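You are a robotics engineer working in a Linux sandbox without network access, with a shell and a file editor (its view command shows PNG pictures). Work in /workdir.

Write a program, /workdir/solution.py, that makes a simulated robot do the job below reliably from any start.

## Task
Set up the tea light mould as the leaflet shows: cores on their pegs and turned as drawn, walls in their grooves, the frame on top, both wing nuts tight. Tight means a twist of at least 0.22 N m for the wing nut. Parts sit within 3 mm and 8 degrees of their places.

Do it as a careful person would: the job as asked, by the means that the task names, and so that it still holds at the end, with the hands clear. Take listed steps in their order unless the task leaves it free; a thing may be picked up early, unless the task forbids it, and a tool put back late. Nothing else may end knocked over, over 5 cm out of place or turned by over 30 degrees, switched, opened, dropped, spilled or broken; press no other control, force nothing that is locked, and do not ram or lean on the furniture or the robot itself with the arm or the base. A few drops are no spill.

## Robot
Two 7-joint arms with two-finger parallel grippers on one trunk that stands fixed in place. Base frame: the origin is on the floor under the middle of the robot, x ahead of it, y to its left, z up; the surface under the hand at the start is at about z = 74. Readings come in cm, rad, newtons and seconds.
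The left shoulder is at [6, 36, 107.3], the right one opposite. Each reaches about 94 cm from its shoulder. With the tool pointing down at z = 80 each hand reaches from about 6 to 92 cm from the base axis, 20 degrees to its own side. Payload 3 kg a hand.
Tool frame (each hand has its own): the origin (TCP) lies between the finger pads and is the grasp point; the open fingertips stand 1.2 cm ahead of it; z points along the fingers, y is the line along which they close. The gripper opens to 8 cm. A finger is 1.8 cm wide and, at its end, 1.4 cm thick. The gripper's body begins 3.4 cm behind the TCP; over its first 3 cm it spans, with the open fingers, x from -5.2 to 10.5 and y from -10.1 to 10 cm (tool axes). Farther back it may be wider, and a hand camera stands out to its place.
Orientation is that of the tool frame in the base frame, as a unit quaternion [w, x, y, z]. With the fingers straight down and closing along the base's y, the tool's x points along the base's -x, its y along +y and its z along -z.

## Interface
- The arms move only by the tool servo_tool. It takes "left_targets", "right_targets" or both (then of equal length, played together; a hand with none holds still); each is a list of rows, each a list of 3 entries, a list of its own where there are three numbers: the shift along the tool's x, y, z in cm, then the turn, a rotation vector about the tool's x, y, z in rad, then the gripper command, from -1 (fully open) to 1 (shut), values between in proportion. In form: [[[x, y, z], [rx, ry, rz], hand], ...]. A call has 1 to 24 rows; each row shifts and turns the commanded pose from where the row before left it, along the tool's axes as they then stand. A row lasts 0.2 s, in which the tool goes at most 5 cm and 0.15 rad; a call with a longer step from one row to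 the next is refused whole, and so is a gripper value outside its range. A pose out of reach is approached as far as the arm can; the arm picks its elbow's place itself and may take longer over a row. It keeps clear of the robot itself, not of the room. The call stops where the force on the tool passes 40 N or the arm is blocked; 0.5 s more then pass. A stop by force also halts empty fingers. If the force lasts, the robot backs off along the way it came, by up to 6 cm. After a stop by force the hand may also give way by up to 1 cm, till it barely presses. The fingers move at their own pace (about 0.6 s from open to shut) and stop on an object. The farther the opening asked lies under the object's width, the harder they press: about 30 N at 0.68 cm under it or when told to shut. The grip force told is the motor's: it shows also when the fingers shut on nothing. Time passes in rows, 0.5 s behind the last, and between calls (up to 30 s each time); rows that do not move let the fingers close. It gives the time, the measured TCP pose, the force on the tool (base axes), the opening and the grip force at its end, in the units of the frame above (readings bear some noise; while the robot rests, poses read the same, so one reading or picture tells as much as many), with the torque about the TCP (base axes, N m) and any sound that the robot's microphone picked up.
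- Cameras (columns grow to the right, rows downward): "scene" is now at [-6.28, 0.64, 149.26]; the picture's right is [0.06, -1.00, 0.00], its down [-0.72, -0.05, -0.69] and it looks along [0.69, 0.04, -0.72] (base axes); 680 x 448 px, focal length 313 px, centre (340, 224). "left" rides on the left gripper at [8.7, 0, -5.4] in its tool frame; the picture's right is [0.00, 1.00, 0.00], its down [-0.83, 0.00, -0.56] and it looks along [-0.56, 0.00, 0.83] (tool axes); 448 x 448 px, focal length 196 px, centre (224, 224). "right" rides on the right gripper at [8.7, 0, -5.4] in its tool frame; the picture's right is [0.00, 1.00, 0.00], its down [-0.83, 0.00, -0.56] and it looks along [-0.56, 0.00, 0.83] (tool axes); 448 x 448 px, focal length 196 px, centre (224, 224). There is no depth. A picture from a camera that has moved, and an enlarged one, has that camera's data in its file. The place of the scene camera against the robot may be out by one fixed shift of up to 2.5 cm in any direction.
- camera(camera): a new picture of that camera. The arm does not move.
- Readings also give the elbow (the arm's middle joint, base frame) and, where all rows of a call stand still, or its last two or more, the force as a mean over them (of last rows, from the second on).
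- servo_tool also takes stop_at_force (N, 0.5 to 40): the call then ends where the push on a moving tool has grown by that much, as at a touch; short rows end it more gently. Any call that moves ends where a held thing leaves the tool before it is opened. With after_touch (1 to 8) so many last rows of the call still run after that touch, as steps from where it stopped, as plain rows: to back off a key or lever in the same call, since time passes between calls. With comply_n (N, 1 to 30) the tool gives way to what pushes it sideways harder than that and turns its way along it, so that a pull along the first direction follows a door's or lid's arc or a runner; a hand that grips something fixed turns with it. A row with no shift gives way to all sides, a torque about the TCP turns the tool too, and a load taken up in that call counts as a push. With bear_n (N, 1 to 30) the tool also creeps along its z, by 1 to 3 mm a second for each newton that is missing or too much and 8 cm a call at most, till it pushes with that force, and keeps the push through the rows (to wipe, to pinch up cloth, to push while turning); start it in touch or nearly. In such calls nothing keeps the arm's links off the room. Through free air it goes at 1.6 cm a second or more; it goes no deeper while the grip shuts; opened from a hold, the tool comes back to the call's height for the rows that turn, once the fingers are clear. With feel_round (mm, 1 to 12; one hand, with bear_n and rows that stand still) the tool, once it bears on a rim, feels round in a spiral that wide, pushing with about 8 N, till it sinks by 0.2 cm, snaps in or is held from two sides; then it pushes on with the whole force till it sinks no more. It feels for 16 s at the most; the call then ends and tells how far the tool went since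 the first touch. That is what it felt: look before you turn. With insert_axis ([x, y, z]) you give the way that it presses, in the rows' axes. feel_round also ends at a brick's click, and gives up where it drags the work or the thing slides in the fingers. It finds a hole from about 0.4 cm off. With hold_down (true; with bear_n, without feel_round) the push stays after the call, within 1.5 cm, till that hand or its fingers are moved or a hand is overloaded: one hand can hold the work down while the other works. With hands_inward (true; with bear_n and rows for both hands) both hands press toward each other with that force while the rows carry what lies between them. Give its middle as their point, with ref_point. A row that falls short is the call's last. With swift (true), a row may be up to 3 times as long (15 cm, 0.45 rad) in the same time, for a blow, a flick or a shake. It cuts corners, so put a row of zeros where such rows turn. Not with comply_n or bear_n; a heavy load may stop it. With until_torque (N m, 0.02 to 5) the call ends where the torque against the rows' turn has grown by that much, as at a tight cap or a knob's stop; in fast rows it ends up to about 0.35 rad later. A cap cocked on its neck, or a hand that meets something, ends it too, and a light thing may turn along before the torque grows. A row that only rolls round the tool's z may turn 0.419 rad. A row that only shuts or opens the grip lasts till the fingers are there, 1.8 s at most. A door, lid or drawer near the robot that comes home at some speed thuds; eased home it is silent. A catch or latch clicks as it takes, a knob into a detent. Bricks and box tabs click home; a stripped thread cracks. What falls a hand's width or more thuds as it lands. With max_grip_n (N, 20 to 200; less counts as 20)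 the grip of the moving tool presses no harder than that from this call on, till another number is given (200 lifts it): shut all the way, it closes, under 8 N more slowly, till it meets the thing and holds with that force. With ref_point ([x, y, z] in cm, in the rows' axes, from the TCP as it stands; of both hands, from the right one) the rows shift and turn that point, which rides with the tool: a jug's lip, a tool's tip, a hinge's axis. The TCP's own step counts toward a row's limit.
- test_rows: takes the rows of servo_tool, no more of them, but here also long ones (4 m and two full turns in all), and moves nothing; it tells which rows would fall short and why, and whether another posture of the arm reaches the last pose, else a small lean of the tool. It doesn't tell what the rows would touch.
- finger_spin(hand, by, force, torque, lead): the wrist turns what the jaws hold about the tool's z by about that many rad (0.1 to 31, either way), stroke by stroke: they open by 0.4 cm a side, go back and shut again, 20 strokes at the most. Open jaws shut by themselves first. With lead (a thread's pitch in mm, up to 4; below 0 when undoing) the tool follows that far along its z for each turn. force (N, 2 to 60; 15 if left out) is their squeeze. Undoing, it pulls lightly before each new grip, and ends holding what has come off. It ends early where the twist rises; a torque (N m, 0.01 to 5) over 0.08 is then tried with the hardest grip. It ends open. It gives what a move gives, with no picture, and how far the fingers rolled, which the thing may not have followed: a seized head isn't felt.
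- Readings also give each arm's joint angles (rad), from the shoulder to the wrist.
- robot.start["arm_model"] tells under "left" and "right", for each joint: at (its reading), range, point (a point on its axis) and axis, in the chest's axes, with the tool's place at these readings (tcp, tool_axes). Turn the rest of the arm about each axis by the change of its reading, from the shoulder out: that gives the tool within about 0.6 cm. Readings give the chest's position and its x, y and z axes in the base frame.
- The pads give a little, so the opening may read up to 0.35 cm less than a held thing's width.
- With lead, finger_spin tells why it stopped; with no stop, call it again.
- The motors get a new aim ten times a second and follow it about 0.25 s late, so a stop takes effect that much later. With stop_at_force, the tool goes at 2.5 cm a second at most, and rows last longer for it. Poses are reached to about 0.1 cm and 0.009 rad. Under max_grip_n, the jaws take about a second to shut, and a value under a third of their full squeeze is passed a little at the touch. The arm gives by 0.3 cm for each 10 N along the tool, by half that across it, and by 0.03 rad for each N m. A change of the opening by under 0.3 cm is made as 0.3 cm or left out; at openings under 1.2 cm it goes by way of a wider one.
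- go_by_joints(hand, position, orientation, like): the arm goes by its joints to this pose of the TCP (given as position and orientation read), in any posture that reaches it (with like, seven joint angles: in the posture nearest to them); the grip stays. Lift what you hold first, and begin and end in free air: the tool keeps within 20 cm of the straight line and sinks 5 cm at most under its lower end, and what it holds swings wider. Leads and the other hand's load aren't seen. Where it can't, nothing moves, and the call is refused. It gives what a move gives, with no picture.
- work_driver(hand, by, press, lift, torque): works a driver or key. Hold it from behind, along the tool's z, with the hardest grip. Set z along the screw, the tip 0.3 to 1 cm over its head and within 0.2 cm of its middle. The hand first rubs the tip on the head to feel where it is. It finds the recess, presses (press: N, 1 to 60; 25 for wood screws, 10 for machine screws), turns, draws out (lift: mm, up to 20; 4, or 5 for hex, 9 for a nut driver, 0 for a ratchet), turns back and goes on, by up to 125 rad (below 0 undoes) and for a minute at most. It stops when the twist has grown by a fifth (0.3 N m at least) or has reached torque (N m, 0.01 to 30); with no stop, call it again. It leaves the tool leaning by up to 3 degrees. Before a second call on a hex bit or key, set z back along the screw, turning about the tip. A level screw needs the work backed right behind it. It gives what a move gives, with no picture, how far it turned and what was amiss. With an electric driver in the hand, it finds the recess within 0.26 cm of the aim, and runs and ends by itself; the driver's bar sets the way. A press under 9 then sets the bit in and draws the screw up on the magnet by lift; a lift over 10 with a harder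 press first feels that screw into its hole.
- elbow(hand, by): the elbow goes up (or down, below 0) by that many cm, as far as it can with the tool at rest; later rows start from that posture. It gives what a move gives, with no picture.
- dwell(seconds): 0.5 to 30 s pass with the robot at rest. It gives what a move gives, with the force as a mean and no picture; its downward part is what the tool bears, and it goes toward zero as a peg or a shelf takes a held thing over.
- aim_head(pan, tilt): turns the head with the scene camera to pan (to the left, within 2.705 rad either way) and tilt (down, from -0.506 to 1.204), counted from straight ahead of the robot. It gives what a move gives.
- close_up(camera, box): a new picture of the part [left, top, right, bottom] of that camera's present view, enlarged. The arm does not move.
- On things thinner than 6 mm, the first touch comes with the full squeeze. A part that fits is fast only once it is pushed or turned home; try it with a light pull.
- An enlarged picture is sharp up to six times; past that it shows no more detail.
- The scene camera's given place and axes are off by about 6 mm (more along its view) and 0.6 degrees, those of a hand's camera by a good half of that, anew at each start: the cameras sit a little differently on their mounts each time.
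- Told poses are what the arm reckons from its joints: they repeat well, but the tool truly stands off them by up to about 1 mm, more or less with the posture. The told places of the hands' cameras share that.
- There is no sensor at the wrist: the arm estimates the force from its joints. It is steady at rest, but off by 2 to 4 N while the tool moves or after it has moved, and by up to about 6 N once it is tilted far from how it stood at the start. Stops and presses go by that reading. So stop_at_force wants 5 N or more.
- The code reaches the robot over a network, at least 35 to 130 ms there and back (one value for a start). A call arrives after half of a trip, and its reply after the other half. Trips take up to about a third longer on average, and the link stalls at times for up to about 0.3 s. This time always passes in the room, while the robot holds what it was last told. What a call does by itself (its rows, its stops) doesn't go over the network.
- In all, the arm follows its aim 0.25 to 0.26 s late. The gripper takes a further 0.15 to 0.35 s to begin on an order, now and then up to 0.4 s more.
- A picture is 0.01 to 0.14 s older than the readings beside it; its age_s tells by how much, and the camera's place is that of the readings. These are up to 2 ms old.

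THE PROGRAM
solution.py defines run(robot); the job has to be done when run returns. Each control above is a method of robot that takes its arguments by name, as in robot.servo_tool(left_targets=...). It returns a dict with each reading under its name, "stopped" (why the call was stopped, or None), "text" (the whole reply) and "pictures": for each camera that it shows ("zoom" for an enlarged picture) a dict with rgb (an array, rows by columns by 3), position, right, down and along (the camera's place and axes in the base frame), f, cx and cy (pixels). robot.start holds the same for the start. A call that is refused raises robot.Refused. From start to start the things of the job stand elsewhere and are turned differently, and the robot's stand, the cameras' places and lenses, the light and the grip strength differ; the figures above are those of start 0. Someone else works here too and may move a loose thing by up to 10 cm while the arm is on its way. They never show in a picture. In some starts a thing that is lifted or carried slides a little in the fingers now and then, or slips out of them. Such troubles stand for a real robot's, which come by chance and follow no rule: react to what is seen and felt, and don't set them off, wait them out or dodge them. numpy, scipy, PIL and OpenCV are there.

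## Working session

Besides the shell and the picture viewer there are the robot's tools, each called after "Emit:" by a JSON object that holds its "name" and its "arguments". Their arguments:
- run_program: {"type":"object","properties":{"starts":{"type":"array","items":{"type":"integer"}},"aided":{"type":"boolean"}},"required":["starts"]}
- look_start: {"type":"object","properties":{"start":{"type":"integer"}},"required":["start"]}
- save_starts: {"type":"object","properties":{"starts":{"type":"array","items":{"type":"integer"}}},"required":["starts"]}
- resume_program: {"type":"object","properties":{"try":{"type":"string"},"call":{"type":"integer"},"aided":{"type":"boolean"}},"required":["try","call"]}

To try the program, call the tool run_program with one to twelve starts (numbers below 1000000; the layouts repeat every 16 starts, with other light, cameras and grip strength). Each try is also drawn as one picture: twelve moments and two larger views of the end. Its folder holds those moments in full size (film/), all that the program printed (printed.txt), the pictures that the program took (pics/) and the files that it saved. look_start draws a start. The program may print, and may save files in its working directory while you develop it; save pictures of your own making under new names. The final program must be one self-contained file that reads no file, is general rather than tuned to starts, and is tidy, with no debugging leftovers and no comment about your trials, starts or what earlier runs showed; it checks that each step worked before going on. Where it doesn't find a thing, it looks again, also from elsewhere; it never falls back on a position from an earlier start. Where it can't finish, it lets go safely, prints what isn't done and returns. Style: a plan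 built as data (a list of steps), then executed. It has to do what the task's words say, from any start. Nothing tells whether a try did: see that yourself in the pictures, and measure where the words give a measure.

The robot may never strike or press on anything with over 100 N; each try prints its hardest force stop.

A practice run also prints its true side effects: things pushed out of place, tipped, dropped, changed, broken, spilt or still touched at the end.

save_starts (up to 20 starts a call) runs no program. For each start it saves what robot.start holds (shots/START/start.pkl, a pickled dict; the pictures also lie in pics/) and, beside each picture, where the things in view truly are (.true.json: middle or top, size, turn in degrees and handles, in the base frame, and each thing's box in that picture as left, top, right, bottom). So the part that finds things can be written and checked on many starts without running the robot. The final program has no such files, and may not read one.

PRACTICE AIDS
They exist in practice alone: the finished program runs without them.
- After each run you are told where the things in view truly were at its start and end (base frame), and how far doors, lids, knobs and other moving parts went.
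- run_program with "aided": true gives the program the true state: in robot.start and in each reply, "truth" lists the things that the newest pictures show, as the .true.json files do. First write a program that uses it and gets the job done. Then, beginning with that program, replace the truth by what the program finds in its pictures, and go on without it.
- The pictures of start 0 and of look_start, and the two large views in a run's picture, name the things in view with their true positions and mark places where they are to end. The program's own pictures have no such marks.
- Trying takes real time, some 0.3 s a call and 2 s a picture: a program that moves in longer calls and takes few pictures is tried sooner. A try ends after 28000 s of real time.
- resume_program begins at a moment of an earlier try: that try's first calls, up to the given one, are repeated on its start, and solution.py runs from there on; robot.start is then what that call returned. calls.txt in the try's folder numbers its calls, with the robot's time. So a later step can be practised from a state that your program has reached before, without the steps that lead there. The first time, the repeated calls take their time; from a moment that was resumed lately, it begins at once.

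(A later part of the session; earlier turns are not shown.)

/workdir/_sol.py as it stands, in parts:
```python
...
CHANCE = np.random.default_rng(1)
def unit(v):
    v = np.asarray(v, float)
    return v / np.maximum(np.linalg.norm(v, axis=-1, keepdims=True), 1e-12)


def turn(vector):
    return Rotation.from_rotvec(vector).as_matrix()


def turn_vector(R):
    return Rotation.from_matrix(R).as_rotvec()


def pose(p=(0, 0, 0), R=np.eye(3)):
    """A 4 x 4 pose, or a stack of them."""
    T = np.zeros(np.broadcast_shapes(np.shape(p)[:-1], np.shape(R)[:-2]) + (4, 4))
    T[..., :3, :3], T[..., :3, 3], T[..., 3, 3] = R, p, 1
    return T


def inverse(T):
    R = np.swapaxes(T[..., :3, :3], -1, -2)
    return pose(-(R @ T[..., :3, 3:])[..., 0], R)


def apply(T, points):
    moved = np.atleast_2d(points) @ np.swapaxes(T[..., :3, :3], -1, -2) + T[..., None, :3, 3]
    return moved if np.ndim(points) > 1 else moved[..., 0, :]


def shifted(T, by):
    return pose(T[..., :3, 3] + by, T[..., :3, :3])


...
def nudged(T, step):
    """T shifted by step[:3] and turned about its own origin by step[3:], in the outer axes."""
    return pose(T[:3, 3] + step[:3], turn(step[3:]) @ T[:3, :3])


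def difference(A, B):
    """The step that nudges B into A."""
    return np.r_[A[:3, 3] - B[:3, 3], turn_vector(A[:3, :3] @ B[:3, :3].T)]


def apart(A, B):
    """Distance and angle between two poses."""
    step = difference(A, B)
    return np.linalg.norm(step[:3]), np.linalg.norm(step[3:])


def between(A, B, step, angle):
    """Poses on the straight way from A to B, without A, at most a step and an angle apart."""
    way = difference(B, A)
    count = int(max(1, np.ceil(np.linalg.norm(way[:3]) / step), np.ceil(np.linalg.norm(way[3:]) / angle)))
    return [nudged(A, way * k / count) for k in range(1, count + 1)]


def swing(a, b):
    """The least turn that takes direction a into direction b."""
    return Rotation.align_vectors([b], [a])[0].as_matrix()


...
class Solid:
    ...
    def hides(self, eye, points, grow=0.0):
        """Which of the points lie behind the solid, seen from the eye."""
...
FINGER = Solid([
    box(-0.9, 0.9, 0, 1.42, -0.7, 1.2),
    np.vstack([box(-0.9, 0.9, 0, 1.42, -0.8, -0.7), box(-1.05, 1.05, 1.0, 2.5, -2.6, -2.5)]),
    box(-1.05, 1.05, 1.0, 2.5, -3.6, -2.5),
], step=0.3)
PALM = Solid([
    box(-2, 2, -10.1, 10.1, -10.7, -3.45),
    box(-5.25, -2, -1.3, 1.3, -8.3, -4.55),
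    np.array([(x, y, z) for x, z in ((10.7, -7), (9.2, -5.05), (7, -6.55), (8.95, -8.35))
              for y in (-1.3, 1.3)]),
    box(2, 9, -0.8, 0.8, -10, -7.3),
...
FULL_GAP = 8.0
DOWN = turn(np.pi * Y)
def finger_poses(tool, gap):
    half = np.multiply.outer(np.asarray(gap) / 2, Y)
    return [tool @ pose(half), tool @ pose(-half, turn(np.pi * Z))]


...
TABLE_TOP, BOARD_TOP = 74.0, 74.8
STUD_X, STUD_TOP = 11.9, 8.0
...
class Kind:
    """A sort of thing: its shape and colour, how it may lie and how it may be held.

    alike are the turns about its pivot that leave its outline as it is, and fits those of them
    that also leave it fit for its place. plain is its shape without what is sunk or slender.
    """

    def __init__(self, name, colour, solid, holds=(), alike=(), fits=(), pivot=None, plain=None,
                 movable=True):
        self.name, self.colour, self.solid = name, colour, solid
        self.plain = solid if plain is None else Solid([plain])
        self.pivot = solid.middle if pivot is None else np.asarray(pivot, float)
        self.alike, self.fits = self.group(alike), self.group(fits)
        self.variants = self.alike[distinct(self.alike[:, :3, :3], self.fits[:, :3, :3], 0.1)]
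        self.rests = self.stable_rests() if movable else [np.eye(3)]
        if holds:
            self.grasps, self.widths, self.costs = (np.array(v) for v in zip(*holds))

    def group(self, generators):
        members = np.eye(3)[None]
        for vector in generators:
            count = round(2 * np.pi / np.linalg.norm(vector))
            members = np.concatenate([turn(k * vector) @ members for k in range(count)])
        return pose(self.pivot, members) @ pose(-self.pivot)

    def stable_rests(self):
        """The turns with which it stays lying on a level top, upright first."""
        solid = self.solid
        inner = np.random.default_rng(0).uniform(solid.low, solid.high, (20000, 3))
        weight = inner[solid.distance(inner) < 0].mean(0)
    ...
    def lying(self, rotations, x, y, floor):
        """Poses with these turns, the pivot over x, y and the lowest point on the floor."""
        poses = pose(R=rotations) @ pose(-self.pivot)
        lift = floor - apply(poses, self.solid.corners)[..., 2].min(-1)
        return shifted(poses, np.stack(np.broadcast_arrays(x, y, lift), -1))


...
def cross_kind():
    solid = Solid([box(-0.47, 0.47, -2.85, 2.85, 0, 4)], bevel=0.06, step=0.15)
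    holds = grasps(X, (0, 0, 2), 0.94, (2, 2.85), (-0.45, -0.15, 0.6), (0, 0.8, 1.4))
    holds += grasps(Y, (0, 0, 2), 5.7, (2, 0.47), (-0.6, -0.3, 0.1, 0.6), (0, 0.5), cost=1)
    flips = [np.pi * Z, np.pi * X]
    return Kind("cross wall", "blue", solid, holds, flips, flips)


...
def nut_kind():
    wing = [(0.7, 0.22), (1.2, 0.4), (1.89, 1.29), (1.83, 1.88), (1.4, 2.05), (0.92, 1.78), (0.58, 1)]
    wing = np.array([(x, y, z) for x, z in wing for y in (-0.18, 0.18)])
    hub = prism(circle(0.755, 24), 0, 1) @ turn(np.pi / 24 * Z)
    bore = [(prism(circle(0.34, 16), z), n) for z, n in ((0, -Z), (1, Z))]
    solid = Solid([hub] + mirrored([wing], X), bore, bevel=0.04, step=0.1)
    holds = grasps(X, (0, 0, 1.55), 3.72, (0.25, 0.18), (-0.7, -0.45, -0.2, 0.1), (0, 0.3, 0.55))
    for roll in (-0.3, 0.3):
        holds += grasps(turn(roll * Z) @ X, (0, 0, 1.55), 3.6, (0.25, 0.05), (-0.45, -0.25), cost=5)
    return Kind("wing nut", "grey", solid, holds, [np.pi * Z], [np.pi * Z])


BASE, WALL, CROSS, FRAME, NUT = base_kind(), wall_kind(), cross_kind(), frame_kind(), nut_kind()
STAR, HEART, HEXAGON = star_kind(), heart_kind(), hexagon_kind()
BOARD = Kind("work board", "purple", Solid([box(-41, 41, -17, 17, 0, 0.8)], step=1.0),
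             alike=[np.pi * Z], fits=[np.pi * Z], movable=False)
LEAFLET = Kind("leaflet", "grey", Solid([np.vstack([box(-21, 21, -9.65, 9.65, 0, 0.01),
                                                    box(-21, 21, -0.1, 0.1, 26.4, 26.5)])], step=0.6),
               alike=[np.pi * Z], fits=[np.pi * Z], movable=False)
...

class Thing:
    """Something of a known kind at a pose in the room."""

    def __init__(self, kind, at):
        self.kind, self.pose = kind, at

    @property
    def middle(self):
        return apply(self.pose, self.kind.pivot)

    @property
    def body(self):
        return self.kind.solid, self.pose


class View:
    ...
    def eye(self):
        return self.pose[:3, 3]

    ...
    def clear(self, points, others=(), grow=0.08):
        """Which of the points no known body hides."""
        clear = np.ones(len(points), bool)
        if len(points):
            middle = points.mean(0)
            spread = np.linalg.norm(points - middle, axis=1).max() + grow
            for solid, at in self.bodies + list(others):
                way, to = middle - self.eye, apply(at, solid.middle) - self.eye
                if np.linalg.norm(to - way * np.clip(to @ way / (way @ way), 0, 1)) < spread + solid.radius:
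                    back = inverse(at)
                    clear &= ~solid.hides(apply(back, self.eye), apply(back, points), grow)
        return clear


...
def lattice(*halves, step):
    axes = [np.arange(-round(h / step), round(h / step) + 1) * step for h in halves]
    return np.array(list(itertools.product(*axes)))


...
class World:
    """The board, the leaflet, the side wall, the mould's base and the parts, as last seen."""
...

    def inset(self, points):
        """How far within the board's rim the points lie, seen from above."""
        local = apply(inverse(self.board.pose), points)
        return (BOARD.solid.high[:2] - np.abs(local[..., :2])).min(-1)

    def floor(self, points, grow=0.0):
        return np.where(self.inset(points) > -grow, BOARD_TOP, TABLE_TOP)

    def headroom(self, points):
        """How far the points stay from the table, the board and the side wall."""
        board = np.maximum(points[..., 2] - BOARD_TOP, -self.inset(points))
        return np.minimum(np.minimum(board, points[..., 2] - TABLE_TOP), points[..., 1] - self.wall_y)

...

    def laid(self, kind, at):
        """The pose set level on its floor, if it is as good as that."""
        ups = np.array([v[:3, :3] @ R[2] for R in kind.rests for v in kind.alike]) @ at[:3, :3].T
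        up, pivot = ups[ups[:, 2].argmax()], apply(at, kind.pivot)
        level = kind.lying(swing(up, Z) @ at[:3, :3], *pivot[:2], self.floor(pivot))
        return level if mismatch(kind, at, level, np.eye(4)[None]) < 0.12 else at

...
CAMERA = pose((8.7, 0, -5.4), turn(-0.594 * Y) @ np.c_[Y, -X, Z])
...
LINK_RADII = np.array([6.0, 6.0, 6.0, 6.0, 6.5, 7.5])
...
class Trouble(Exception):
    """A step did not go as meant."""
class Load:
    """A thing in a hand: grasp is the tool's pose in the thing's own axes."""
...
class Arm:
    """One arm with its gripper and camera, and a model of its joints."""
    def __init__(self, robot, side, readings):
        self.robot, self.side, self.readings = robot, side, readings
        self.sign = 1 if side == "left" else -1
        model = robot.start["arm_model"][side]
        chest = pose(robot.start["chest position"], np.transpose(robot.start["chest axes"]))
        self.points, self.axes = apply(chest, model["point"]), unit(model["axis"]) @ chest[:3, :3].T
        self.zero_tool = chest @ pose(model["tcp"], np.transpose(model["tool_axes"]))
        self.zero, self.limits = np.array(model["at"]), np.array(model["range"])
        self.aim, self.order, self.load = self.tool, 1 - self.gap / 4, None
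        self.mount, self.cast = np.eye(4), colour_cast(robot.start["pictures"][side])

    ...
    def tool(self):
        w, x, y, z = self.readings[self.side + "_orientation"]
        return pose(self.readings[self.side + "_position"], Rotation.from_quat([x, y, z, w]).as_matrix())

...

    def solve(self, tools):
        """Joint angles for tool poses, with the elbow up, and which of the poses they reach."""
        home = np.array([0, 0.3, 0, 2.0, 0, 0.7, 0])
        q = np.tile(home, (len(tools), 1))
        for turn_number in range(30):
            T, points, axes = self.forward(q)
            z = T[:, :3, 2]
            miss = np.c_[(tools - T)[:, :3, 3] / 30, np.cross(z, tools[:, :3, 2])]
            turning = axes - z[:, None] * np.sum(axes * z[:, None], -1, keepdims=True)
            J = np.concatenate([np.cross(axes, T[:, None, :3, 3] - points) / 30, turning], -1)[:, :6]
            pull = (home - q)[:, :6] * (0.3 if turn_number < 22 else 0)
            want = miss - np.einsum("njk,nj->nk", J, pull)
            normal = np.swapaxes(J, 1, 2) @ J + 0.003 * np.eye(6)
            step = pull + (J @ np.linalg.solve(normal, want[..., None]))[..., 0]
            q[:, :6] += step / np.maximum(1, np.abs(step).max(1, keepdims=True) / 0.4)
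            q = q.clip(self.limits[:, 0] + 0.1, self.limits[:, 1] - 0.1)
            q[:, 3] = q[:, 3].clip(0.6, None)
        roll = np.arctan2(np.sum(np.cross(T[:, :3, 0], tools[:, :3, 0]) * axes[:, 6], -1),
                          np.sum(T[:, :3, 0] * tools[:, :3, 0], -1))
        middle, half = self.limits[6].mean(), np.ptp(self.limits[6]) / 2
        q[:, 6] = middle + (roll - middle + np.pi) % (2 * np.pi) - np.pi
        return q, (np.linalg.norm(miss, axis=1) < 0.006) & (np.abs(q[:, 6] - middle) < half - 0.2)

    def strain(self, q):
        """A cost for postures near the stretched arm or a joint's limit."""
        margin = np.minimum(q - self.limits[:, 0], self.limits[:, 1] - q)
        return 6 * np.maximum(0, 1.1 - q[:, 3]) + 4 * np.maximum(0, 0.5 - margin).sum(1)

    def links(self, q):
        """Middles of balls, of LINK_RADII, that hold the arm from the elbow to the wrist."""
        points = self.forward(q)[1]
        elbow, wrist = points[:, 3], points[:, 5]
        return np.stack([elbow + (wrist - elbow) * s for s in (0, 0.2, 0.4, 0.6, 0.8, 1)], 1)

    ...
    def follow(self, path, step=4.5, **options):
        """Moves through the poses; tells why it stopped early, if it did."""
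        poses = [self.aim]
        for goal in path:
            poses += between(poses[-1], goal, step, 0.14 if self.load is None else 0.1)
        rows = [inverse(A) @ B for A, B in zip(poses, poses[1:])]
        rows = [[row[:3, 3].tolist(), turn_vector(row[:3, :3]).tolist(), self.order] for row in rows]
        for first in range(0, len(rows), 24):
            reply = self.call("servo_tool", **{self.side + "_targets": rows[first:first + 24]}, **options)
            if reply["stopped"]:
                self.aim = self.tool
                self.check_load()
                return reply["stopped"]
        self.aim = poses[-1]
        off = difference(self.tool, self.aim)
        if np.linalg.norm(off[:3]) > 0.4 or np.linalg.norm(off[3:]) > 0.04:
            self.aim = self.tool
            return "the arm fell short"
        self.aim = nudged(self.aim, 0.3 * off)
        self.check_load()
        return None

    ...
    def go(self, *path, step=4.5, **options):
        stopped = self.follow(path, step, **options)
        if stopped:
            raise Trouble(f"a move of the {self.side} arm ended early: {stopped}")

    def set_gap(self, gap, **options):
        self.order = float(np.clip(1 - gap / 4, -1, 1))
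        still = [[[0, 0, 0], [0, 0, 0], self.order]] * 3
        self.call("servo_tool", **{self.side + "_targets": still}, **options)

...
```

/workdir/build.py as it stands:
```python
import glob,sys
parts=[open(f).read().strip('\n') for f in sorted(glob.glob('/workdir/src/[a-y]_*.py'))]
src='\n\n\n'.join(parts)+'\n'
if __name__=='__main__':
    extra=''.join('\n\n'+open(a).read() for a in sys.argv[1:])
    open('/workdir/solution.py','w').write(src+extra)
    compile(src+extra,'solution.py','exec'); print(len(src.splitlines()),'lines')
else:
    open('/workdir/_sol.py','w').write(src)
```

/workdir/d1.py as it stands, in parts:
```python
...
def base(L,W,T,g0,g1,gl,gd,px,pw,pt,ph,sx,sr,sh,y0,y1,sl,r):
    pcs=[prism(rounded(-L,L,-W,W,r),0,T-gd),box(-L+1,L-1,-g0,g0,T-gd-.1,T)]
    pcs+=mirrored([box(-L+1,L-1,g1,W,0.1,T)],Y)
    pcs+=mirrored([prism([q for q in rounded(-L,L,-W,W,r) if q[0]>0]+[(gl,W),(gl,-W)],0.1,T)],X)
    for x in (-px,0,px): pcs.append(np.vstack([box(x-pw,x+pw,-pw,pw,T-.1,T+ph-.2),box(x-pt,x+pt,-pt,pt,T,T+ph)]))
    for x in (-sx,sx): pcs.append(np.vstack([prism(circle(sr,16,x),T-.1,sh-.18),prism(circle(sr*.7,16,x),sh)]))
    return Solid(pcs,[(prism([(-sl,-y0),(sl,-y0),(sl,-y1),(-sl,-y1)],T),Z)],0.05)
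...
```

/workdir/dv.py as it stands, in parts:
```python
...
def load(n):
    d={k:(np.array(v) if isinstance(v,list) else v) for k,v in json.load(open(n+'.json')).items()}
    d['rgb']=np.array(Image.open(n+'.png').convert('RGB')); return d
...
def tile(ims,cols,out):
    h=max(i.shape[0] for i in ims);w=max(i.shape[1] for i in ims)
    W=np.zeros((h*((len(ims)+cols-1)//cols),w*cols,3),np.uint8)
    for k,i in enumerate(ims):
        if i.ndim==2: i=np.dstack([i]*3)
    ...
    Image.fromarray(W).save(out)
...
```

```bash
cd /workdir && cat > src/f_planner.py <<'E'
# ---------------------------------------------------------------- planning

SAFE_HEIGHT = BOARD_TOP + 5.4
PICK_SLACK, RELEASE_SLACK = 1.0, 0.6
REGRASP_COST = 5.0


def tilt(tools):
    return np.arccos(np.clip(-tools[..., 2, 2], -1, 1))


def way_out(tool):
    """The direction nearest to up in which open jaws slide off what lies between them."""
    return unit(Z - tool[:3, 1] * tool[2, 1])


def headed(heading, pitch=0.0):
    """The tool pointing down, turned about the vertical, and pitched so that its camera rises."""
    return turn(np.multiply.outer(heading, Z)) @ turn(np.multiply.outer(pitch, Y)) @ DOWN


def crossing(A, B, laps, back):
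    """Poses from A to B that bow towards the robot, with so many more laps about the vertical."""
    leans = [turn_vector(swing(-Z, T[:3, 2])) for T in (A, B)]
    a, b = (turn(-lean) @ T[:3, :3] @ DOWN for lean, T in zip(leans, (A, B)))
    round_by = turn_vector(b @ a.T)[2]
    round_by -= 2 * np.pi * laps * np.sign(round_by)
    length = np.linalg.norm((B - A)[:3, 3]) + 2 * back
    count = int(2 + max(length / 4.2, (abs(round_by) + np.linalg.norm(leans[1] - leans[0])) / 0.095))
    s = np.linspace(0, 1, count)[:, None]
    R = turn(leans[0] + s * (leans[1] - leans[0])) @ turn(s * round_by * Z) @ a @ DOWN
    return pose(A[:3, 3] + s * (B - A)[:3, 3] - back * np.sin(np.pi * s) ** 0.5 * X, R)


class Move:
    """An arm takes a thing by a grasp and puts it at a pose, which may be its seat."""

    def __init__(self, cost=np.inf, arm=None, grasp=None, width=None, to=None, home=False):
        self.cost, self.arm, self.grasp, self.width, self.to, self.home = cost, arm, grasp, width, to, home

    def __lt__(self, other):
        return self.cost < other.cost


class Planner:
    """Chooses grasps, places, viewpoints and ways that keep the arms clear of what is known."""

    def __init__(self, world, arms):
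        self.world, self.arms = world, arms

    def other(self, arm):
        return self.arms[arm is self.arms[0]]

    def parking(self, arm):
        return pose((38, max(40 * arm.sign, self.world.wall_y + 17), 110), DOWN)

    def obstacles(self, arm, but=(), parked=True):
        """Points on the known things and on the other arm, parked or as it stands."""
        other = self.other(arm)
        rest = self.parking(other)
        skin = other.skin(rest, other.solve(rest[None])[0][0]) if parked else other.skin()
        held = [arm.load.thing] if arm.load else []
        return np.vstack([self.world.points(held + list(but)), skin])

    def room(self, solid, poses, points, most):
        hull = solid.skin if solid is FINGER else solid.corners
        room = np.minimum(self.world.headroom(apply(poses, hull)).min(-1), most)
        room[room > 0] = np.minimum(room[room > 0], solid.room(poses[room > 0], points, most))
        return room

    def link_room(self, arm, q, points):
        balls = arm.links(q)
        gaps = np.minimum(cKDTree(points).query(balls, distance_upper_bound=15)[0], self.world.headroom(balls))
        return (gaps - LINK_RADII).min(-1)

    def ease(self, arm, tools, gaps, points, most_tilt=1.0):
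        """A cost for the hand at each pose, infinite where it cannot stand."""
        cost = 2.5 * tilt(tools) + 4 * np.abs(tools[:, 2, 1])
        cost += 0.08 * np.maximum(0, -arm.sign * tools[:, 1, 3])
        gaps = np.minimum(np.broadcast_to(gaps, len(tools)), FULL_GAP)
        k = np.flatnonzero((tilt(tools) < most_tilt) & (np.abs(tools[:, 2, 1]) < 0.65))
        for solid, poses, least, ample in [(FINGER, T, 0.08, 0.5) for T in finger_poses(tools, gaps)] + [
                (PALM, tools, 0.25, 1.5)]:
            room = self.room(solid, poses[k], points, ample)
            cost[k] += 2.5 * ((ample - room) / (ample - least)) ** 2
            k = k[room > least]
        result = np.full(len(tools), np.inf)
        if len(k):
            q, reached = arm.solve(tools[k])
            room = self.link_room(arm, q, points)
            cost[k] += arm.strain(q) + 0.5 * np.maximum(0, 4 - room)
            result[k] = np.where(reached & (room > 0.5), cost[k], np.inf)
        return result

    # ------------------------------------------------------------ ways

    def clearance(self, arm, tools, points):
        """How far the hand and its load stay from the points, and how low they reach."""
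        bodies = [(PALM, tools)] + [(FINGER, T) for gap in {arm.gap, arm.opening} for T in finger_poses(tools, gap)]
        if arm.load:
            bodies.append((arm.load.thing.kind.solid, tools @ inverse(arm.load.grasp)))
        room = np.min([self.room(solid, poses, points, 2.0) for solid, poses in bodies], axis=0)
        return room, np.min([apply(poses, solid.corners)[..., 2].min(-1) for solid, poses in bodies], axis=0)

    def raised(self, arm, tool):
        """The pose straight above at which the hand and its load may travel."""
        tools = shifted(tool, np.outer(np.arange(0, 18, 0.5), Z))
        room, lowest = self.clearance(arm, tools, self.obstacles(arm, parked=False))
        return tools[np.argmax(np.minimum(room, 1.2) - 10 * (lowest < SAFE_HEIGHT))]

    def route(self, arm, goal):
        """Poses that lead clear of everything to the goal or, if that is too low, to above it."""
        points = self.obstacles(arm, parked=False)
        ends = np.array([self.raised(arm, arm.aim), self.raised(arm, goal)])
        need = min(1.0, self.clearance(arm, ends, points)[0].min() - 0.1)
        heights = ends[:, 2, 3]
        tops = [0] + [heights.max() + rise for rise in (0, 2, 4.5, 8, 14, 22)]
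        for top, back in sorted(itertools.product(tops, (0, 7, 15)), key=lambda c: max(c[0], tops[1]) + 0.5 * c[1]):
            A, B = shifted(ends, np.outer(np.maximum(top - heights, 0), Z))
            for laps in (0, 1):
                path = np.array([ends[0]] + between(ends[0], A, 4, 1)[:-1] + list(crossing(A, B, laps, back))
                                + between(B, ends[1], 4, 1))
                q, reached = arm.solve(path, margin=0.08)
                smooth = np.abs(np.diff(q[:, 6])).max() < 1 and abs(q[0, 6] - arm.joints[6]) < 2
                if smooth and reached[np.argmax(reached):].all() and reached[-1]:
                    halves = [nudged(P, difference(Q, P) / 2) for P, Q in zip(path, path[1:])]
                    room, lowest = self.clearance(arm, np.vstack([path, halves]), points)
                    if min(room.min() - need, lowest.min() - SAFE_HEIGHT + 0.5, self.link_room(arm, q, points).min()) > 0:
                        return [T for T, before in zip(path, [arm.aim, *path]) if not np.allclose(T, before)]
        raise Trouble(f"no clear way for the {arm.side} arm")

    def viewpoints(self, arm, thing, count, least=15.0):
        """The cost of, and the tool poses for, views of a thing from directions well apart."""
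        near = max(least, 1.45 * thing.kind.solid.radius)
        heading, pitch, distance = np.array(list(itertools.product(
            np.arange(16) * np.pi / 8, (0.35, 0, -0.3), (near, 1.25 * near, 1.7 * near)))).T
        R = headed(heading, pitch)
        eyes = thing.middle - distance[:, None] * (R @ CAMERA[:3, 2])
        tools = pose(eyes - R @ CAMERA[:3, 3], R)
        points = self.obstacles(arm)
        cost = self.ease(arm, tools, FULL_GAP, points) - 2 * tilt(tools) + 4 * (distance / near - 1)
        room, lowest = self.clearance(arm, tools, points)
        cost[(room < 1.5) | (lowest < SAFE_HEIGHT)] = np.inf
        skin = apply(thing.pose, thing.kind.solid.skin)[::9]
        for k in np.flatnonzero(np.isfinite(cost)):
            cost[k] += 10 * np.mean(~in_sight(eyes[k], skin, self.world.bodies([thing] + self.world.placed)))
        sights, roll = unit(eyes - thing.middle), arm.solve(tools)[0][:, 6]
        cost += CHANCE.uniform(0, 0.5, len(cost))
        total, chosen, last = 0, [], arm.joints[6]
        for _ in range(count):
            price = cost + 0.5 * np.abs(roll - last)
            k = price.argmin()
            if np.isfinite(price[k]):
                chosen.append(tools[k])
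            total, last = total + price[k], roll[k]
            cost = cost + 25 * np.maximum(0, 0.8 - np.arccos(np.clip(sights @ sights[k], -1, 1))) ** 2 / 0.8
        return total, chosen

    # ------------------------------------------------------------ grasps and places

    def offers(self, thing, doubt=0.0):
        """For each arm the grasps that take the thing as it lies: (grasps, widths, costs)."""
        kind, offers = thing.kind, {}
        for arm in self.arms:
            points = self.obstacles(arm, [thing])
            cost = kind.costs + self.ease(arm, thing.pose @ kind.grasps, kind.widths + PICK_SLACK, points)
            cost += doubt * CHANCE.random(len(cost))
            k = np.isfinite(cost)
            offers[arm] = kind.grasps[k], kind.widths[k], cost[k]
        return offers

    def seatings(self, arm, thing, step, grasps, widths):
        """For each grasp the least cost of letting the thing go in its seat, and its pose then."""
        seat, poses, extra = self.world.seat(step), [], []
        for turned, short in itertools.product(step.turns, step.shortfalls):
            poses.append(shifted(seat @ turned, short * Z))
            extra.append(3 * short)
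        poses = np.array(poses)
        tools = (poses[:, None] @ grasps).reshape(-1, 4, 4)
        gaps = np.tile(widths + RELEASE_SLACK, len(poses))
        cost = self.ease(arm, tools, gaps, self.obstacles(arm, [thing]), step.most_tilt) + 3 * tilt(tools)
        cost[np.linalg.norm((tools - seat)[:, :2, 3], axis=1) > step.most_offset] = np.inf
        cost = cost.reshape(len(poses), len(grasps)) + np.array(extra)[:, None]
        return cost.min(0), poses[cost.argmin(0)]

    def free_spots(self, thing, count):
        """Places on the board with room about them, not far out of the thing's way."""
        world, size = self.world, thing.kind.solid.radius
        spots = apply(world.board.pose, lattice(39, 15, 0, step=3))
        room = cKDTree(world.points([thing])[:, :2]).query(spots[:, :2])[0]
        detour = sum(np.linalg.norm(spots - t.middle, axis=1) for t in (thing, world.base))
        score = np.minimum(room, size + 7) + 3 * np.minimum(world.inset(spots), min(size + 1.5, 6)) - 0.08 * detour
        chosen = []
        for _ in range(count):
            chosen.append(spots[score.argmax()])
            score[np.linalg.norm(spots - chosen[-1], axis=1) < 10] = -np.inf
        return chosen

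    def cheapest(self, thing, poses, offers, slack):
        """For each pose of the thing, all with the same side up, the cheapest move to or from it."""
        moves = [Move()] * len(poses)
        for arm, (grasps, widths, costs) in offers.items():
            tools = shifted(poses[0] @ grasps, self.world.board.middle * (1, 1, 0) - poses[0, :3, 3] * (1, 1, 0))
            nothing = np.zeros((0, 3))
            room = np.min([self.room(FINGER, T, nothing, 0.5) - 0.08 for T in finger_poses(tools, widths + slack)]
                          + [self.room(PALM, tools, nothing, 1.5) / 3 - 0.08], axis=0)
            guess = costs + 2.5 * tilt(tools) - 5 * room
            sides = [np.flatnonzero((room > 0) & (tilt(tools) < 1) & side) for side in (tools[:, 2, 0] < 0, tools[:, 2, 0] >= 0)]
            k = np.concatenate([side[np.argsort(guess[side])[:6]] for side in sides])
            if len(k):
                tools = (poses[:, None] @ grasps[k]).reshape(-1, 4, 4)
                cost = self.ease(arm, tools, np.tile(widths[k] + slack, len(poses)), self.obstacles(arm, [thing]))
                cost = cost.reshape(len(poses), -1) + costs[k]
                moves = [min(move, Move(row.min(), arm, grasps[k[row.argmin()]], widths[k[row.argmin()]], at))
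                         for move, row, at in zip(moves, cost, poses)]
        return moves

    def resting_places(self, thing, rest, spots):
        kind = thing.kind
        turns = turn(np.outer(np.arange(12) * np.pi / 6, Z)) @ rest
        poses = np.vstack([kind.lying(turns, *spot[:2], BOARD_TOP) for spot in spots])
        inside = self.world.inset(apply(poses, kind.solid.corners)).min(-1) > 0.5
        return poses[inside & (kind.solid.room(poses, self.world.points([thing])) > 1.5)]

    def next_move(self, thing, step, offers):
        """The move into the seat or else to a place from which the seat is nearer."""
        kind, best = thing.kind, Move()
        for arm, (grasps, widths, costs) in offers.items():
            if len(grasps):
                cost, poses = self.seatings(arm, thing, step, grasps, widths)
                k = np.argmin(cost + costs)
                best = min(best, Move(cost[k] + costs[k], arm, grasps[k], widths[k], poses[k], home=True))
        if best.cost < REGRASP_COST + 4:
            return best
        finishes = {}
        for arm in self.arms:
            cost = kind.costs + self.seatings(arm, thing, step, kind.grasps, kind.widths)[0]
            k = np.isfinite(cost)
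            finishes[arm] = kind.grasps[k], kind.widths[k], cost[k]
        now = kind.upset(thing.pose[:3, :3])
        for spots in (self.free_spots(thing, 4), self.free_spots(thing, 14)[4:]):
            for rest in kind.set_downs:
                upset = kind.upset(rest)
                poses = self.resting_places(thing, rest, spots) if REGRASP_COST + 20 * upset < best.cost else []
                moves = self.cheapest(thing, poses, offers, RELEASE_SLACK) if len(poses) else []
                moves = [move for move in moves if np.isfinite(move.cost)]
                if moves:
                    settled = np.array([self.world.laid(kind, move.to, np.inf) for move in moves])
                    for move, finish in zip(moves, self.cheapest(thing, settled, finishes, PICK_SLACK)):
                        move.cost += REGRASP_COST + 20 * upset + min(finish.cost, 60 + 60 * (abs(upset - now) < 0.3))
                        best = min(best, move)
            if best.cost < 60:
                break
        return best
E
python3 - <<'E'
import re
def sub(f,a,b,n=1):
    s=open(f).read(); assert s.count(a)>=1,(f,a); open(f,'w').write(s.replace(a,b) if n==0 else s.replace(a,b,n))
f='/workdir/src/b_parts.py'
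sub(f,'''                 movable=True):''','''                 movable=True, leans=()):''')
sub(f,'''    that also leave it fit for its place. plain is its shape without what is sunk or slender.
''','''    that also leave it fit for its place. plain is its shape without what is sunk or slender.
    leans are turns from which it drops back upright when it is let go.
''')
sub(f,'''        if holds:
            self.grasps, self.widths, self.costs = (np.array(v) for v in zip(*holds))
''','''        if holds:
            tools, widths, costs = (np.array(v) for v in zip(*holds))
            free = PALM.room(tools, solid.skin, 0.5) > 0.3
            for T in finger_poses(tools, widths + 0.4):
                free &= FINGER.room(T, solid.skin, 0.5) > 0
            self.grasps, self.widths, self.costs = tools[free], widths[free], costs[free]
            turns = np.vstack([R @ self.alike[:, :3, :3] for R in self.rests] + [[turn(v)] for v in leans])
            turns = turns[np.unique(turns[:, 2].round(2), axis=0, return_index=True)[1]]
            self.set_downs = sorted(turns, key=self.upset)

    def upset(self, R):
        """The angle by which a turn leaves it off upright."""
        return np.arccos(np.clip((R @ self.fits[:, :3, :3])[:, 2, 2].max(), -1, 1))
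''')
sub(f,'''    holds += grasps(Y, (0, 0, 2), 5.7, (2, 0.47), (-0.6, -0.3, 0.1, 0.6), (0, 0.5), cost=1)
''','''    for z in (0.7, 2, 3.3):
        holds += grasps(Y, (0, 0, z), 5.7, (0.7, 0.47), (-0.6, -0.3, 0.1, 0.6), (0, 0.5), cost=1.5)
''')
sub(f,'''holds, [np.pi * Z], [np.pi * Z])''','''holds, [np.pi * Z], [np.pi * Z], leans=[0.2 * X, -0.2 * X])''')
f='/workdir/src/c_vision.py'
sub(f,'''        """Which of the points no known body hides."""
        clear = np.ones(len(points), bool)
        if len(points):
            middle = points.mean(0)
            spread = np.linalg.norm(points - middle, axis=1).max() + grow
            for solid, at in self.bodies + list(others):
                way, to = middle - self.eye, apply(at, solid.middle) - self.eye
                if np.linalg.norm(to - way * np.clip(to @ way / (way @ way), 0, 1)) < spread + solid.radius:
                    back = inverse(at)
                    clear &= ~solid.hides(apply(back, self.eye), apply(back, points), grow)
        return clear
''','''        return in_sight(self.eye, points, self.bodies + list(others), grow)
''')
sub(f,'''class Thing:''','''def in_sight(eye, points, bodies, grow=0.0):
    """Which of the points none of the bodies hides."""
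    clear = np.ones(len(points), bool)
    if len(points):
        middle = points.mean(0)
        size = np.linalg.norm(points - middle, axis=1).max() + grow
        for solid, at in bodies:
            way, to = middle - eye, apply(at, solid.middle) - eye
            if np.linalg.norm(to - way * np.clip(to @ way / (way @ way), 0, 1)) < size + solid.radius:
                back = inverse(at)
                clear &= ~solid.hides(apply(back, eye), apply(back, points), grow)
    return clear


class Thing:''')
f='/workdir/src/d_world.py'
sub(f,'''    def laid(self, kind, at):''','''    def laid(self, kind, at, within=0.12):''')
sub(f,'''np.eye(4)[None]) < 0.12 else at''','''np.eye(4)[None]) < within else at''')
sub(f,'''    def inset(self, points):''','''    def seat(self, step):
        """Where a step's part belongs; for a cross wall, as the grooved walls stand."""
        seat = self.base.pose @ step.place
        walls = [t.pose for t in self.placed if t.kind is WALL]
        if step.kind is CROSS and len(walls) == 2:
            grooves = np.array([(x, 0.175, 4.5) for x in (-9, -3, 3, 9)])
            ends = [min(apply(at, grooves), key=lambda p: np.linalg.norm(p - seat[:3, 3])) for at in walls]
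            ends = sorted(apply(inverse(seat), np.array(ends)) * (1, 1, 0), key=lambda p: p[1])
            seat = seat @ pose(np.mean(ends, axis=0), swing(Y, ends[1] - ends[0]))
        return seat

    def move_base(self, at):
        """Sets the base's pose, and takes along what is mounted on it."""
        change = at @ inverse(self.base.pose)
        for thing in [self.base] + self.placed:
            thing.pose = change @ thing.pose

    def inset(self, points):''')
f='/workdir/src/e_arm.py'
sub(f,'''    def solve(self, tools):''','''    def solve(self, tools, margin=0.2):''')
sub(f,'''< half - 0.2)''','''< half - margin)''')
sub(f,'''self.aim, self.order, self.load = self.tool, 1 - self.gap / 4, None''','''self.aim, self.opening, self.load = self.tool, FULL_GAP, None''')
sub(f,'''turn_vector(row[:3, :3]).tolist(), self.order] for row in rows]''','''turn_vector(row[:3, :3]).tolist(), self.order] for row in rows]''')
sub(f,'''        self.order = float(np.clip(1 - gap / 4, -1, 1))
''','''        self.opening = min(gap, FULL_GAP)
''')
sub(f,'''    @property
    def joints(self):''','''    @property
    def order(self):
        return float(1 - self.opening / 4)

    @property
    def joints(self):''')
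f='/workdir/src/f_planner.py'
sub(f,'''for gap in {arm.gap, arm.opening} for T''','''for gap in gaps for T''')
sub(f,'''        bodies = [(PALM, tools)] + [(FINGER''','''        gaps = [arm.gap] if arm.load else [arm.gap, arm.opening]
        bodies = [(PALM, tools)] + [(FINGER''')
E
cat > src/y_plan.py <<'E'
# ---------------------------------------------------------------- the plan


class Fit:
    """A part goes down into its place on the base; entry is how deep it is guided on that way."""

    most_tilt, most_offset = 0.85, np.inf

    def __init__(self, words, kind, place, entry, heading=0.0):
        self.words, self.kind, self.entry = words, kind, entry
        self.place = pose(place, turn(heading * Z))
        self.turns = kind.fits
        self.shortfalls = np.unique(np.clip(entry - 0.7, 0, 1) * np.array([0, 0.5, 1]))


class Screw(Fit):
    """A nut goes onto its stud, held on its axis at any heading."""

    most_tilt, most_offset = 0.12, 0.25

    def __init__(self, words, x):
        super().__init__(words, NUT, (x, 0, 7.3), entry=0.7)
        self.turns = pose(R=turn(np.outer(np.arange(12) * np.pi / 6, Z)))


PLAN = [
    Fit("star core on its peg", STAR, (-6, 0, 1.5), entry=1.0),
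    Fit("heart core on its peg", HEART, (0, 0, 1.5), entry=1.0),
    Fit("hexagon core on its peg", HEXAGON, (6, 0, 1.5), entry=1.0),
    Fit("back wall in its groove", WALL, (0, 3.1, 1), entry=0.5, heading=np.pi),
    Fit("front wall in its groove", WALL, (0, -3.1, 1), entry=0.5),
    Fit("second cross wall in its grooves", CROSS, (-3, 0, 1.5), entry=4.0),
    Fit("third cross wall in its grooves", CROSS, (3, 0, 1.5), entry=4.0),
    Fit("first cross wall in its grooves", CROSS, (-9, 0, 1.5), entry=4.0),
    Fit("fourth cross wall in its grooves", CROSS, (9, 0, 1.5), entry=4.0),
    Fit("frame on top", FRAME, (0, 0, 5.5), entry=2.5),
    Screw("first wing nut on its stud", -STUD_X),
    Screw("second wing nut on its stud", STUD_X),
]
E
cat > t_plan.py <<'E'
import build,time,json,sys,pickle
t0=time.time()
from _sol import *
print('import %.1f'%(time.time()-t0),{k.name:(len(k.grasps),len(k.set_downs),len(k.solid.skin)) for k in (STAR,HEART,HEXAGON,WALL,CROSS,FRAME,NUT)})
NAMES={k.name:k for k in (BASE,WALL,CROSS,FRAME,NUT,STAR,HEART,HEXAGON,BOARD)}; NAMES['mould leaflet']=LEAFLET
class Fake:
    def __init__(s,n): s.start=pickle.load(open(f'shots/{n}/start.pkl','rb'))
def teleport(arm,T):
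    q,ok=arm.solve(T[None]); arm.aim=T
    x,y,z,w=Rotation.from_matrix(T[:3,:3]).as_quat()
    arm.readings.update({arm.side+'_position':T[:3,3],arm.side+'_orientation':[w,x,y,z],arm.side+'_joint angles':q[0]})
def setup(n):
    r=Fake(n); rd=dict(r.start); arms=[Arm(r,s,rd) for s in('left','right')]; W=World(); P=Planner(W,arms)
    tr=json.load(open(f'survey/{n}/truth.json'))
    for t in sorted(tr,key=lambda t:t['name']!='work board'):
        k=NAMES[t['name']]; R=turn(np.radians(t['yaw'])*Z)
        if t['tilt']>60: R=R@turn(np.radians(t['tilt'])*(Y if k is CROSS else X))
        c=np.array(t['centre'],float)
        th=Thing(k,k.lying(R,c[0],c[1],74 if k in(BOARD,LEAFLET) else W.floor(c)))
        if k is BOARD: W.board=th; W.wall_y=c[1]-62
        elif k is BASE: W.base=th
        elif k is LEAFLET: W.leaflet=th
        else: W.loose.append(th)
    for a in arms: teleport(a,P.parking(a))
    return W,P,arms
def travel(P,arm,T):
    o=P.other(arm); teleport(o,P.parking(o))
    path=P.route(arm,T); teleport(arm,T); return len(path),max([p[2,3] for p in path]+[0])
def do(W,P,arms,step,thing,verbose=True):
    out=[]
    for i in range(6):
        t0=time.time()
        vs=[P.viewpoints(a,thing,2) for a in arms]; a=int(vs[1][0]<vs[0][0])
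        try:
            arms[a].opening=8; arms[a].readings[arms[a].side+'_finger_gap']=8
            for T in vs[a][1]: travel(P,arms[a],T)
            m=P.next_move(thing,step,P.offers(thing))
            if not np.isfinite(m.cost): out.append('NONE'); return False,out
            arm=m.arm; arm.opening=min(8,m.width+1); t1=tilt(thing.pose@m.grasp)
            travel(P,arm,thing.pose@m.grasp)
            arm.load=Load(thing,m.grasp,m.width); arm.readings[arm.side+'_finger_gap']=m.width
            n,top=travel(P,arm,m.to@m.grasp); arm.load=None
        except Trouble as e:
            out.append(str(e)); 
            for a in arms: a.load=None; teleport(a,P.parking(a))
            return False,out
        short=m.to[2,3]-W.seat(step)[2,3] if m.home else 0
        out.append('%s%.0f w%.1f t%.0f>%.0f%s z%.0f %.0fs'%(arm.side[0],m.cost,m.width,np.degrees(t1),np.degrees(tilt(m.to@m.grasp)),(' s%.1f'%short if .05<short<1.5 else '')+('' if m.home else ' up%.0f'%np.degrees(thing.kind.upset(m.to[:3,:3]))),top,time.time()-t0))
        if m.home:
            thing.pose=W.seat(step); W.loose.remove(thing); W.placed.append(thing); return True,out
        thing.pose=W.laid(thing.kind,m.to,np.inf)
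    return False,out
if __name__=='__main__':
  for n in map(int,sys.argv[1:]):
    W,P,arms=setup(n); line=[]
    for step in PLAN:
        thing=min([t for t in W.loose if t.kind is step.kind],key=lambda t:np.linalg.norm(t.middle-W.seat(step)[:3,3]))
        ok,out=do(W,P,arms,step,thing)
        if not ok: thing.pose=W.seat(step); W.loose.remove(thing); W.placed.append(thing)
        line.append(('' if ok else '!!FAIL ')+step.kind.name[:4]+': '+', '.join(out))
    print(n,' | '.join(line),flush=True)
E
python3 t_plan.py 3 0 2
```

```text
import 2.3 {'star core': (4700, 7, 293), 'heart core': (1828, 5, 517), 'hexagon core': (3120, 8, 290), 'grooved wall': (528, 4, 542), 'cross wall': (2364, 6, 324), 'clamp frame': (304, 4, 922), 'wing nut': (1152, 12, 374)}
3 star: l0 w3.2 t0>0 z82 2s | hear: l0 w3.3 t0>0 z82 1s | hexa: r1 w2.9 t0>0 z82 2s | groo: l1 w1.1 t0>0 z90 1s | groo: r5 w1.1 t15>15 z89 1s | cros: l1 w0.9 t0>0 z86 1s | cros: r1 w0.9 t0>0 z86 1s | cros: l5 w0.9 t0>0 z86 1s | cros: l5 w0.9 t0>0 z90 1s | clam: l7 w1.2 t0>0 z86 1s | wing: l16 w3.7 t45>34 up11 z82 1s, l0 w3.7 t0>0 z86 1s | wing: r115 w3.7 t30>2 up118 z82 3s, r106 w3.7 t2>30 up90 z82 2s, l23 w3.7 t30>49 up11 z83 1s, r0 w3.7 t0>0 z86 1s
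0 star: l2 w3.2 t0>0 z82 1s | hear: l0 w3.3 t0>0 z82 1s | hexa: l2 w2.9 t0>0 z82 2s | groo: l1 w1.1 t0>0 z90 1s | groo: r8 w1.1 t30>30 z87 1s | cros: l6 w0.9 t15>15 z86 1s | cros: l3 w0.9 t0>0 z86 1s | cros: l4 w0.9 t0>0 z86 1s | cros: l4 w0.9 t0>0 z86 1s | clam: l6 w7.3 t0>0 z86 1s | !!FAIL wing: NONE | wing: r16 w3.7 t45>34 up11 z84 1s, l1 w3.7 t0>0 z86 1s
2 star: r2 w3.2 t0>0 z82 1s | hear: l0 w3.3 t0>0 z87 1s | hexa: r1 w2.9 t0>0 z82 2s | groo: r4 w1.1 t0>0 z90 1s | groo: r1 w1.1 t0>0 z90 1s | cros: r2 w0.9 t0>0 z86 1s | cros: r1 w0.9 t0>0 z86 1s | !!FAIL cros: no clear way for the left arm | cros: l5 w0.9 t0>0 z86 1s | clam: l7 w1.2 t0>0 z86 1s | wing: l16 w3.7 t45>34 up11 z96 2s, l0 w3.7 t0>0 z86 1s | !!FAIL wing: NONE
```

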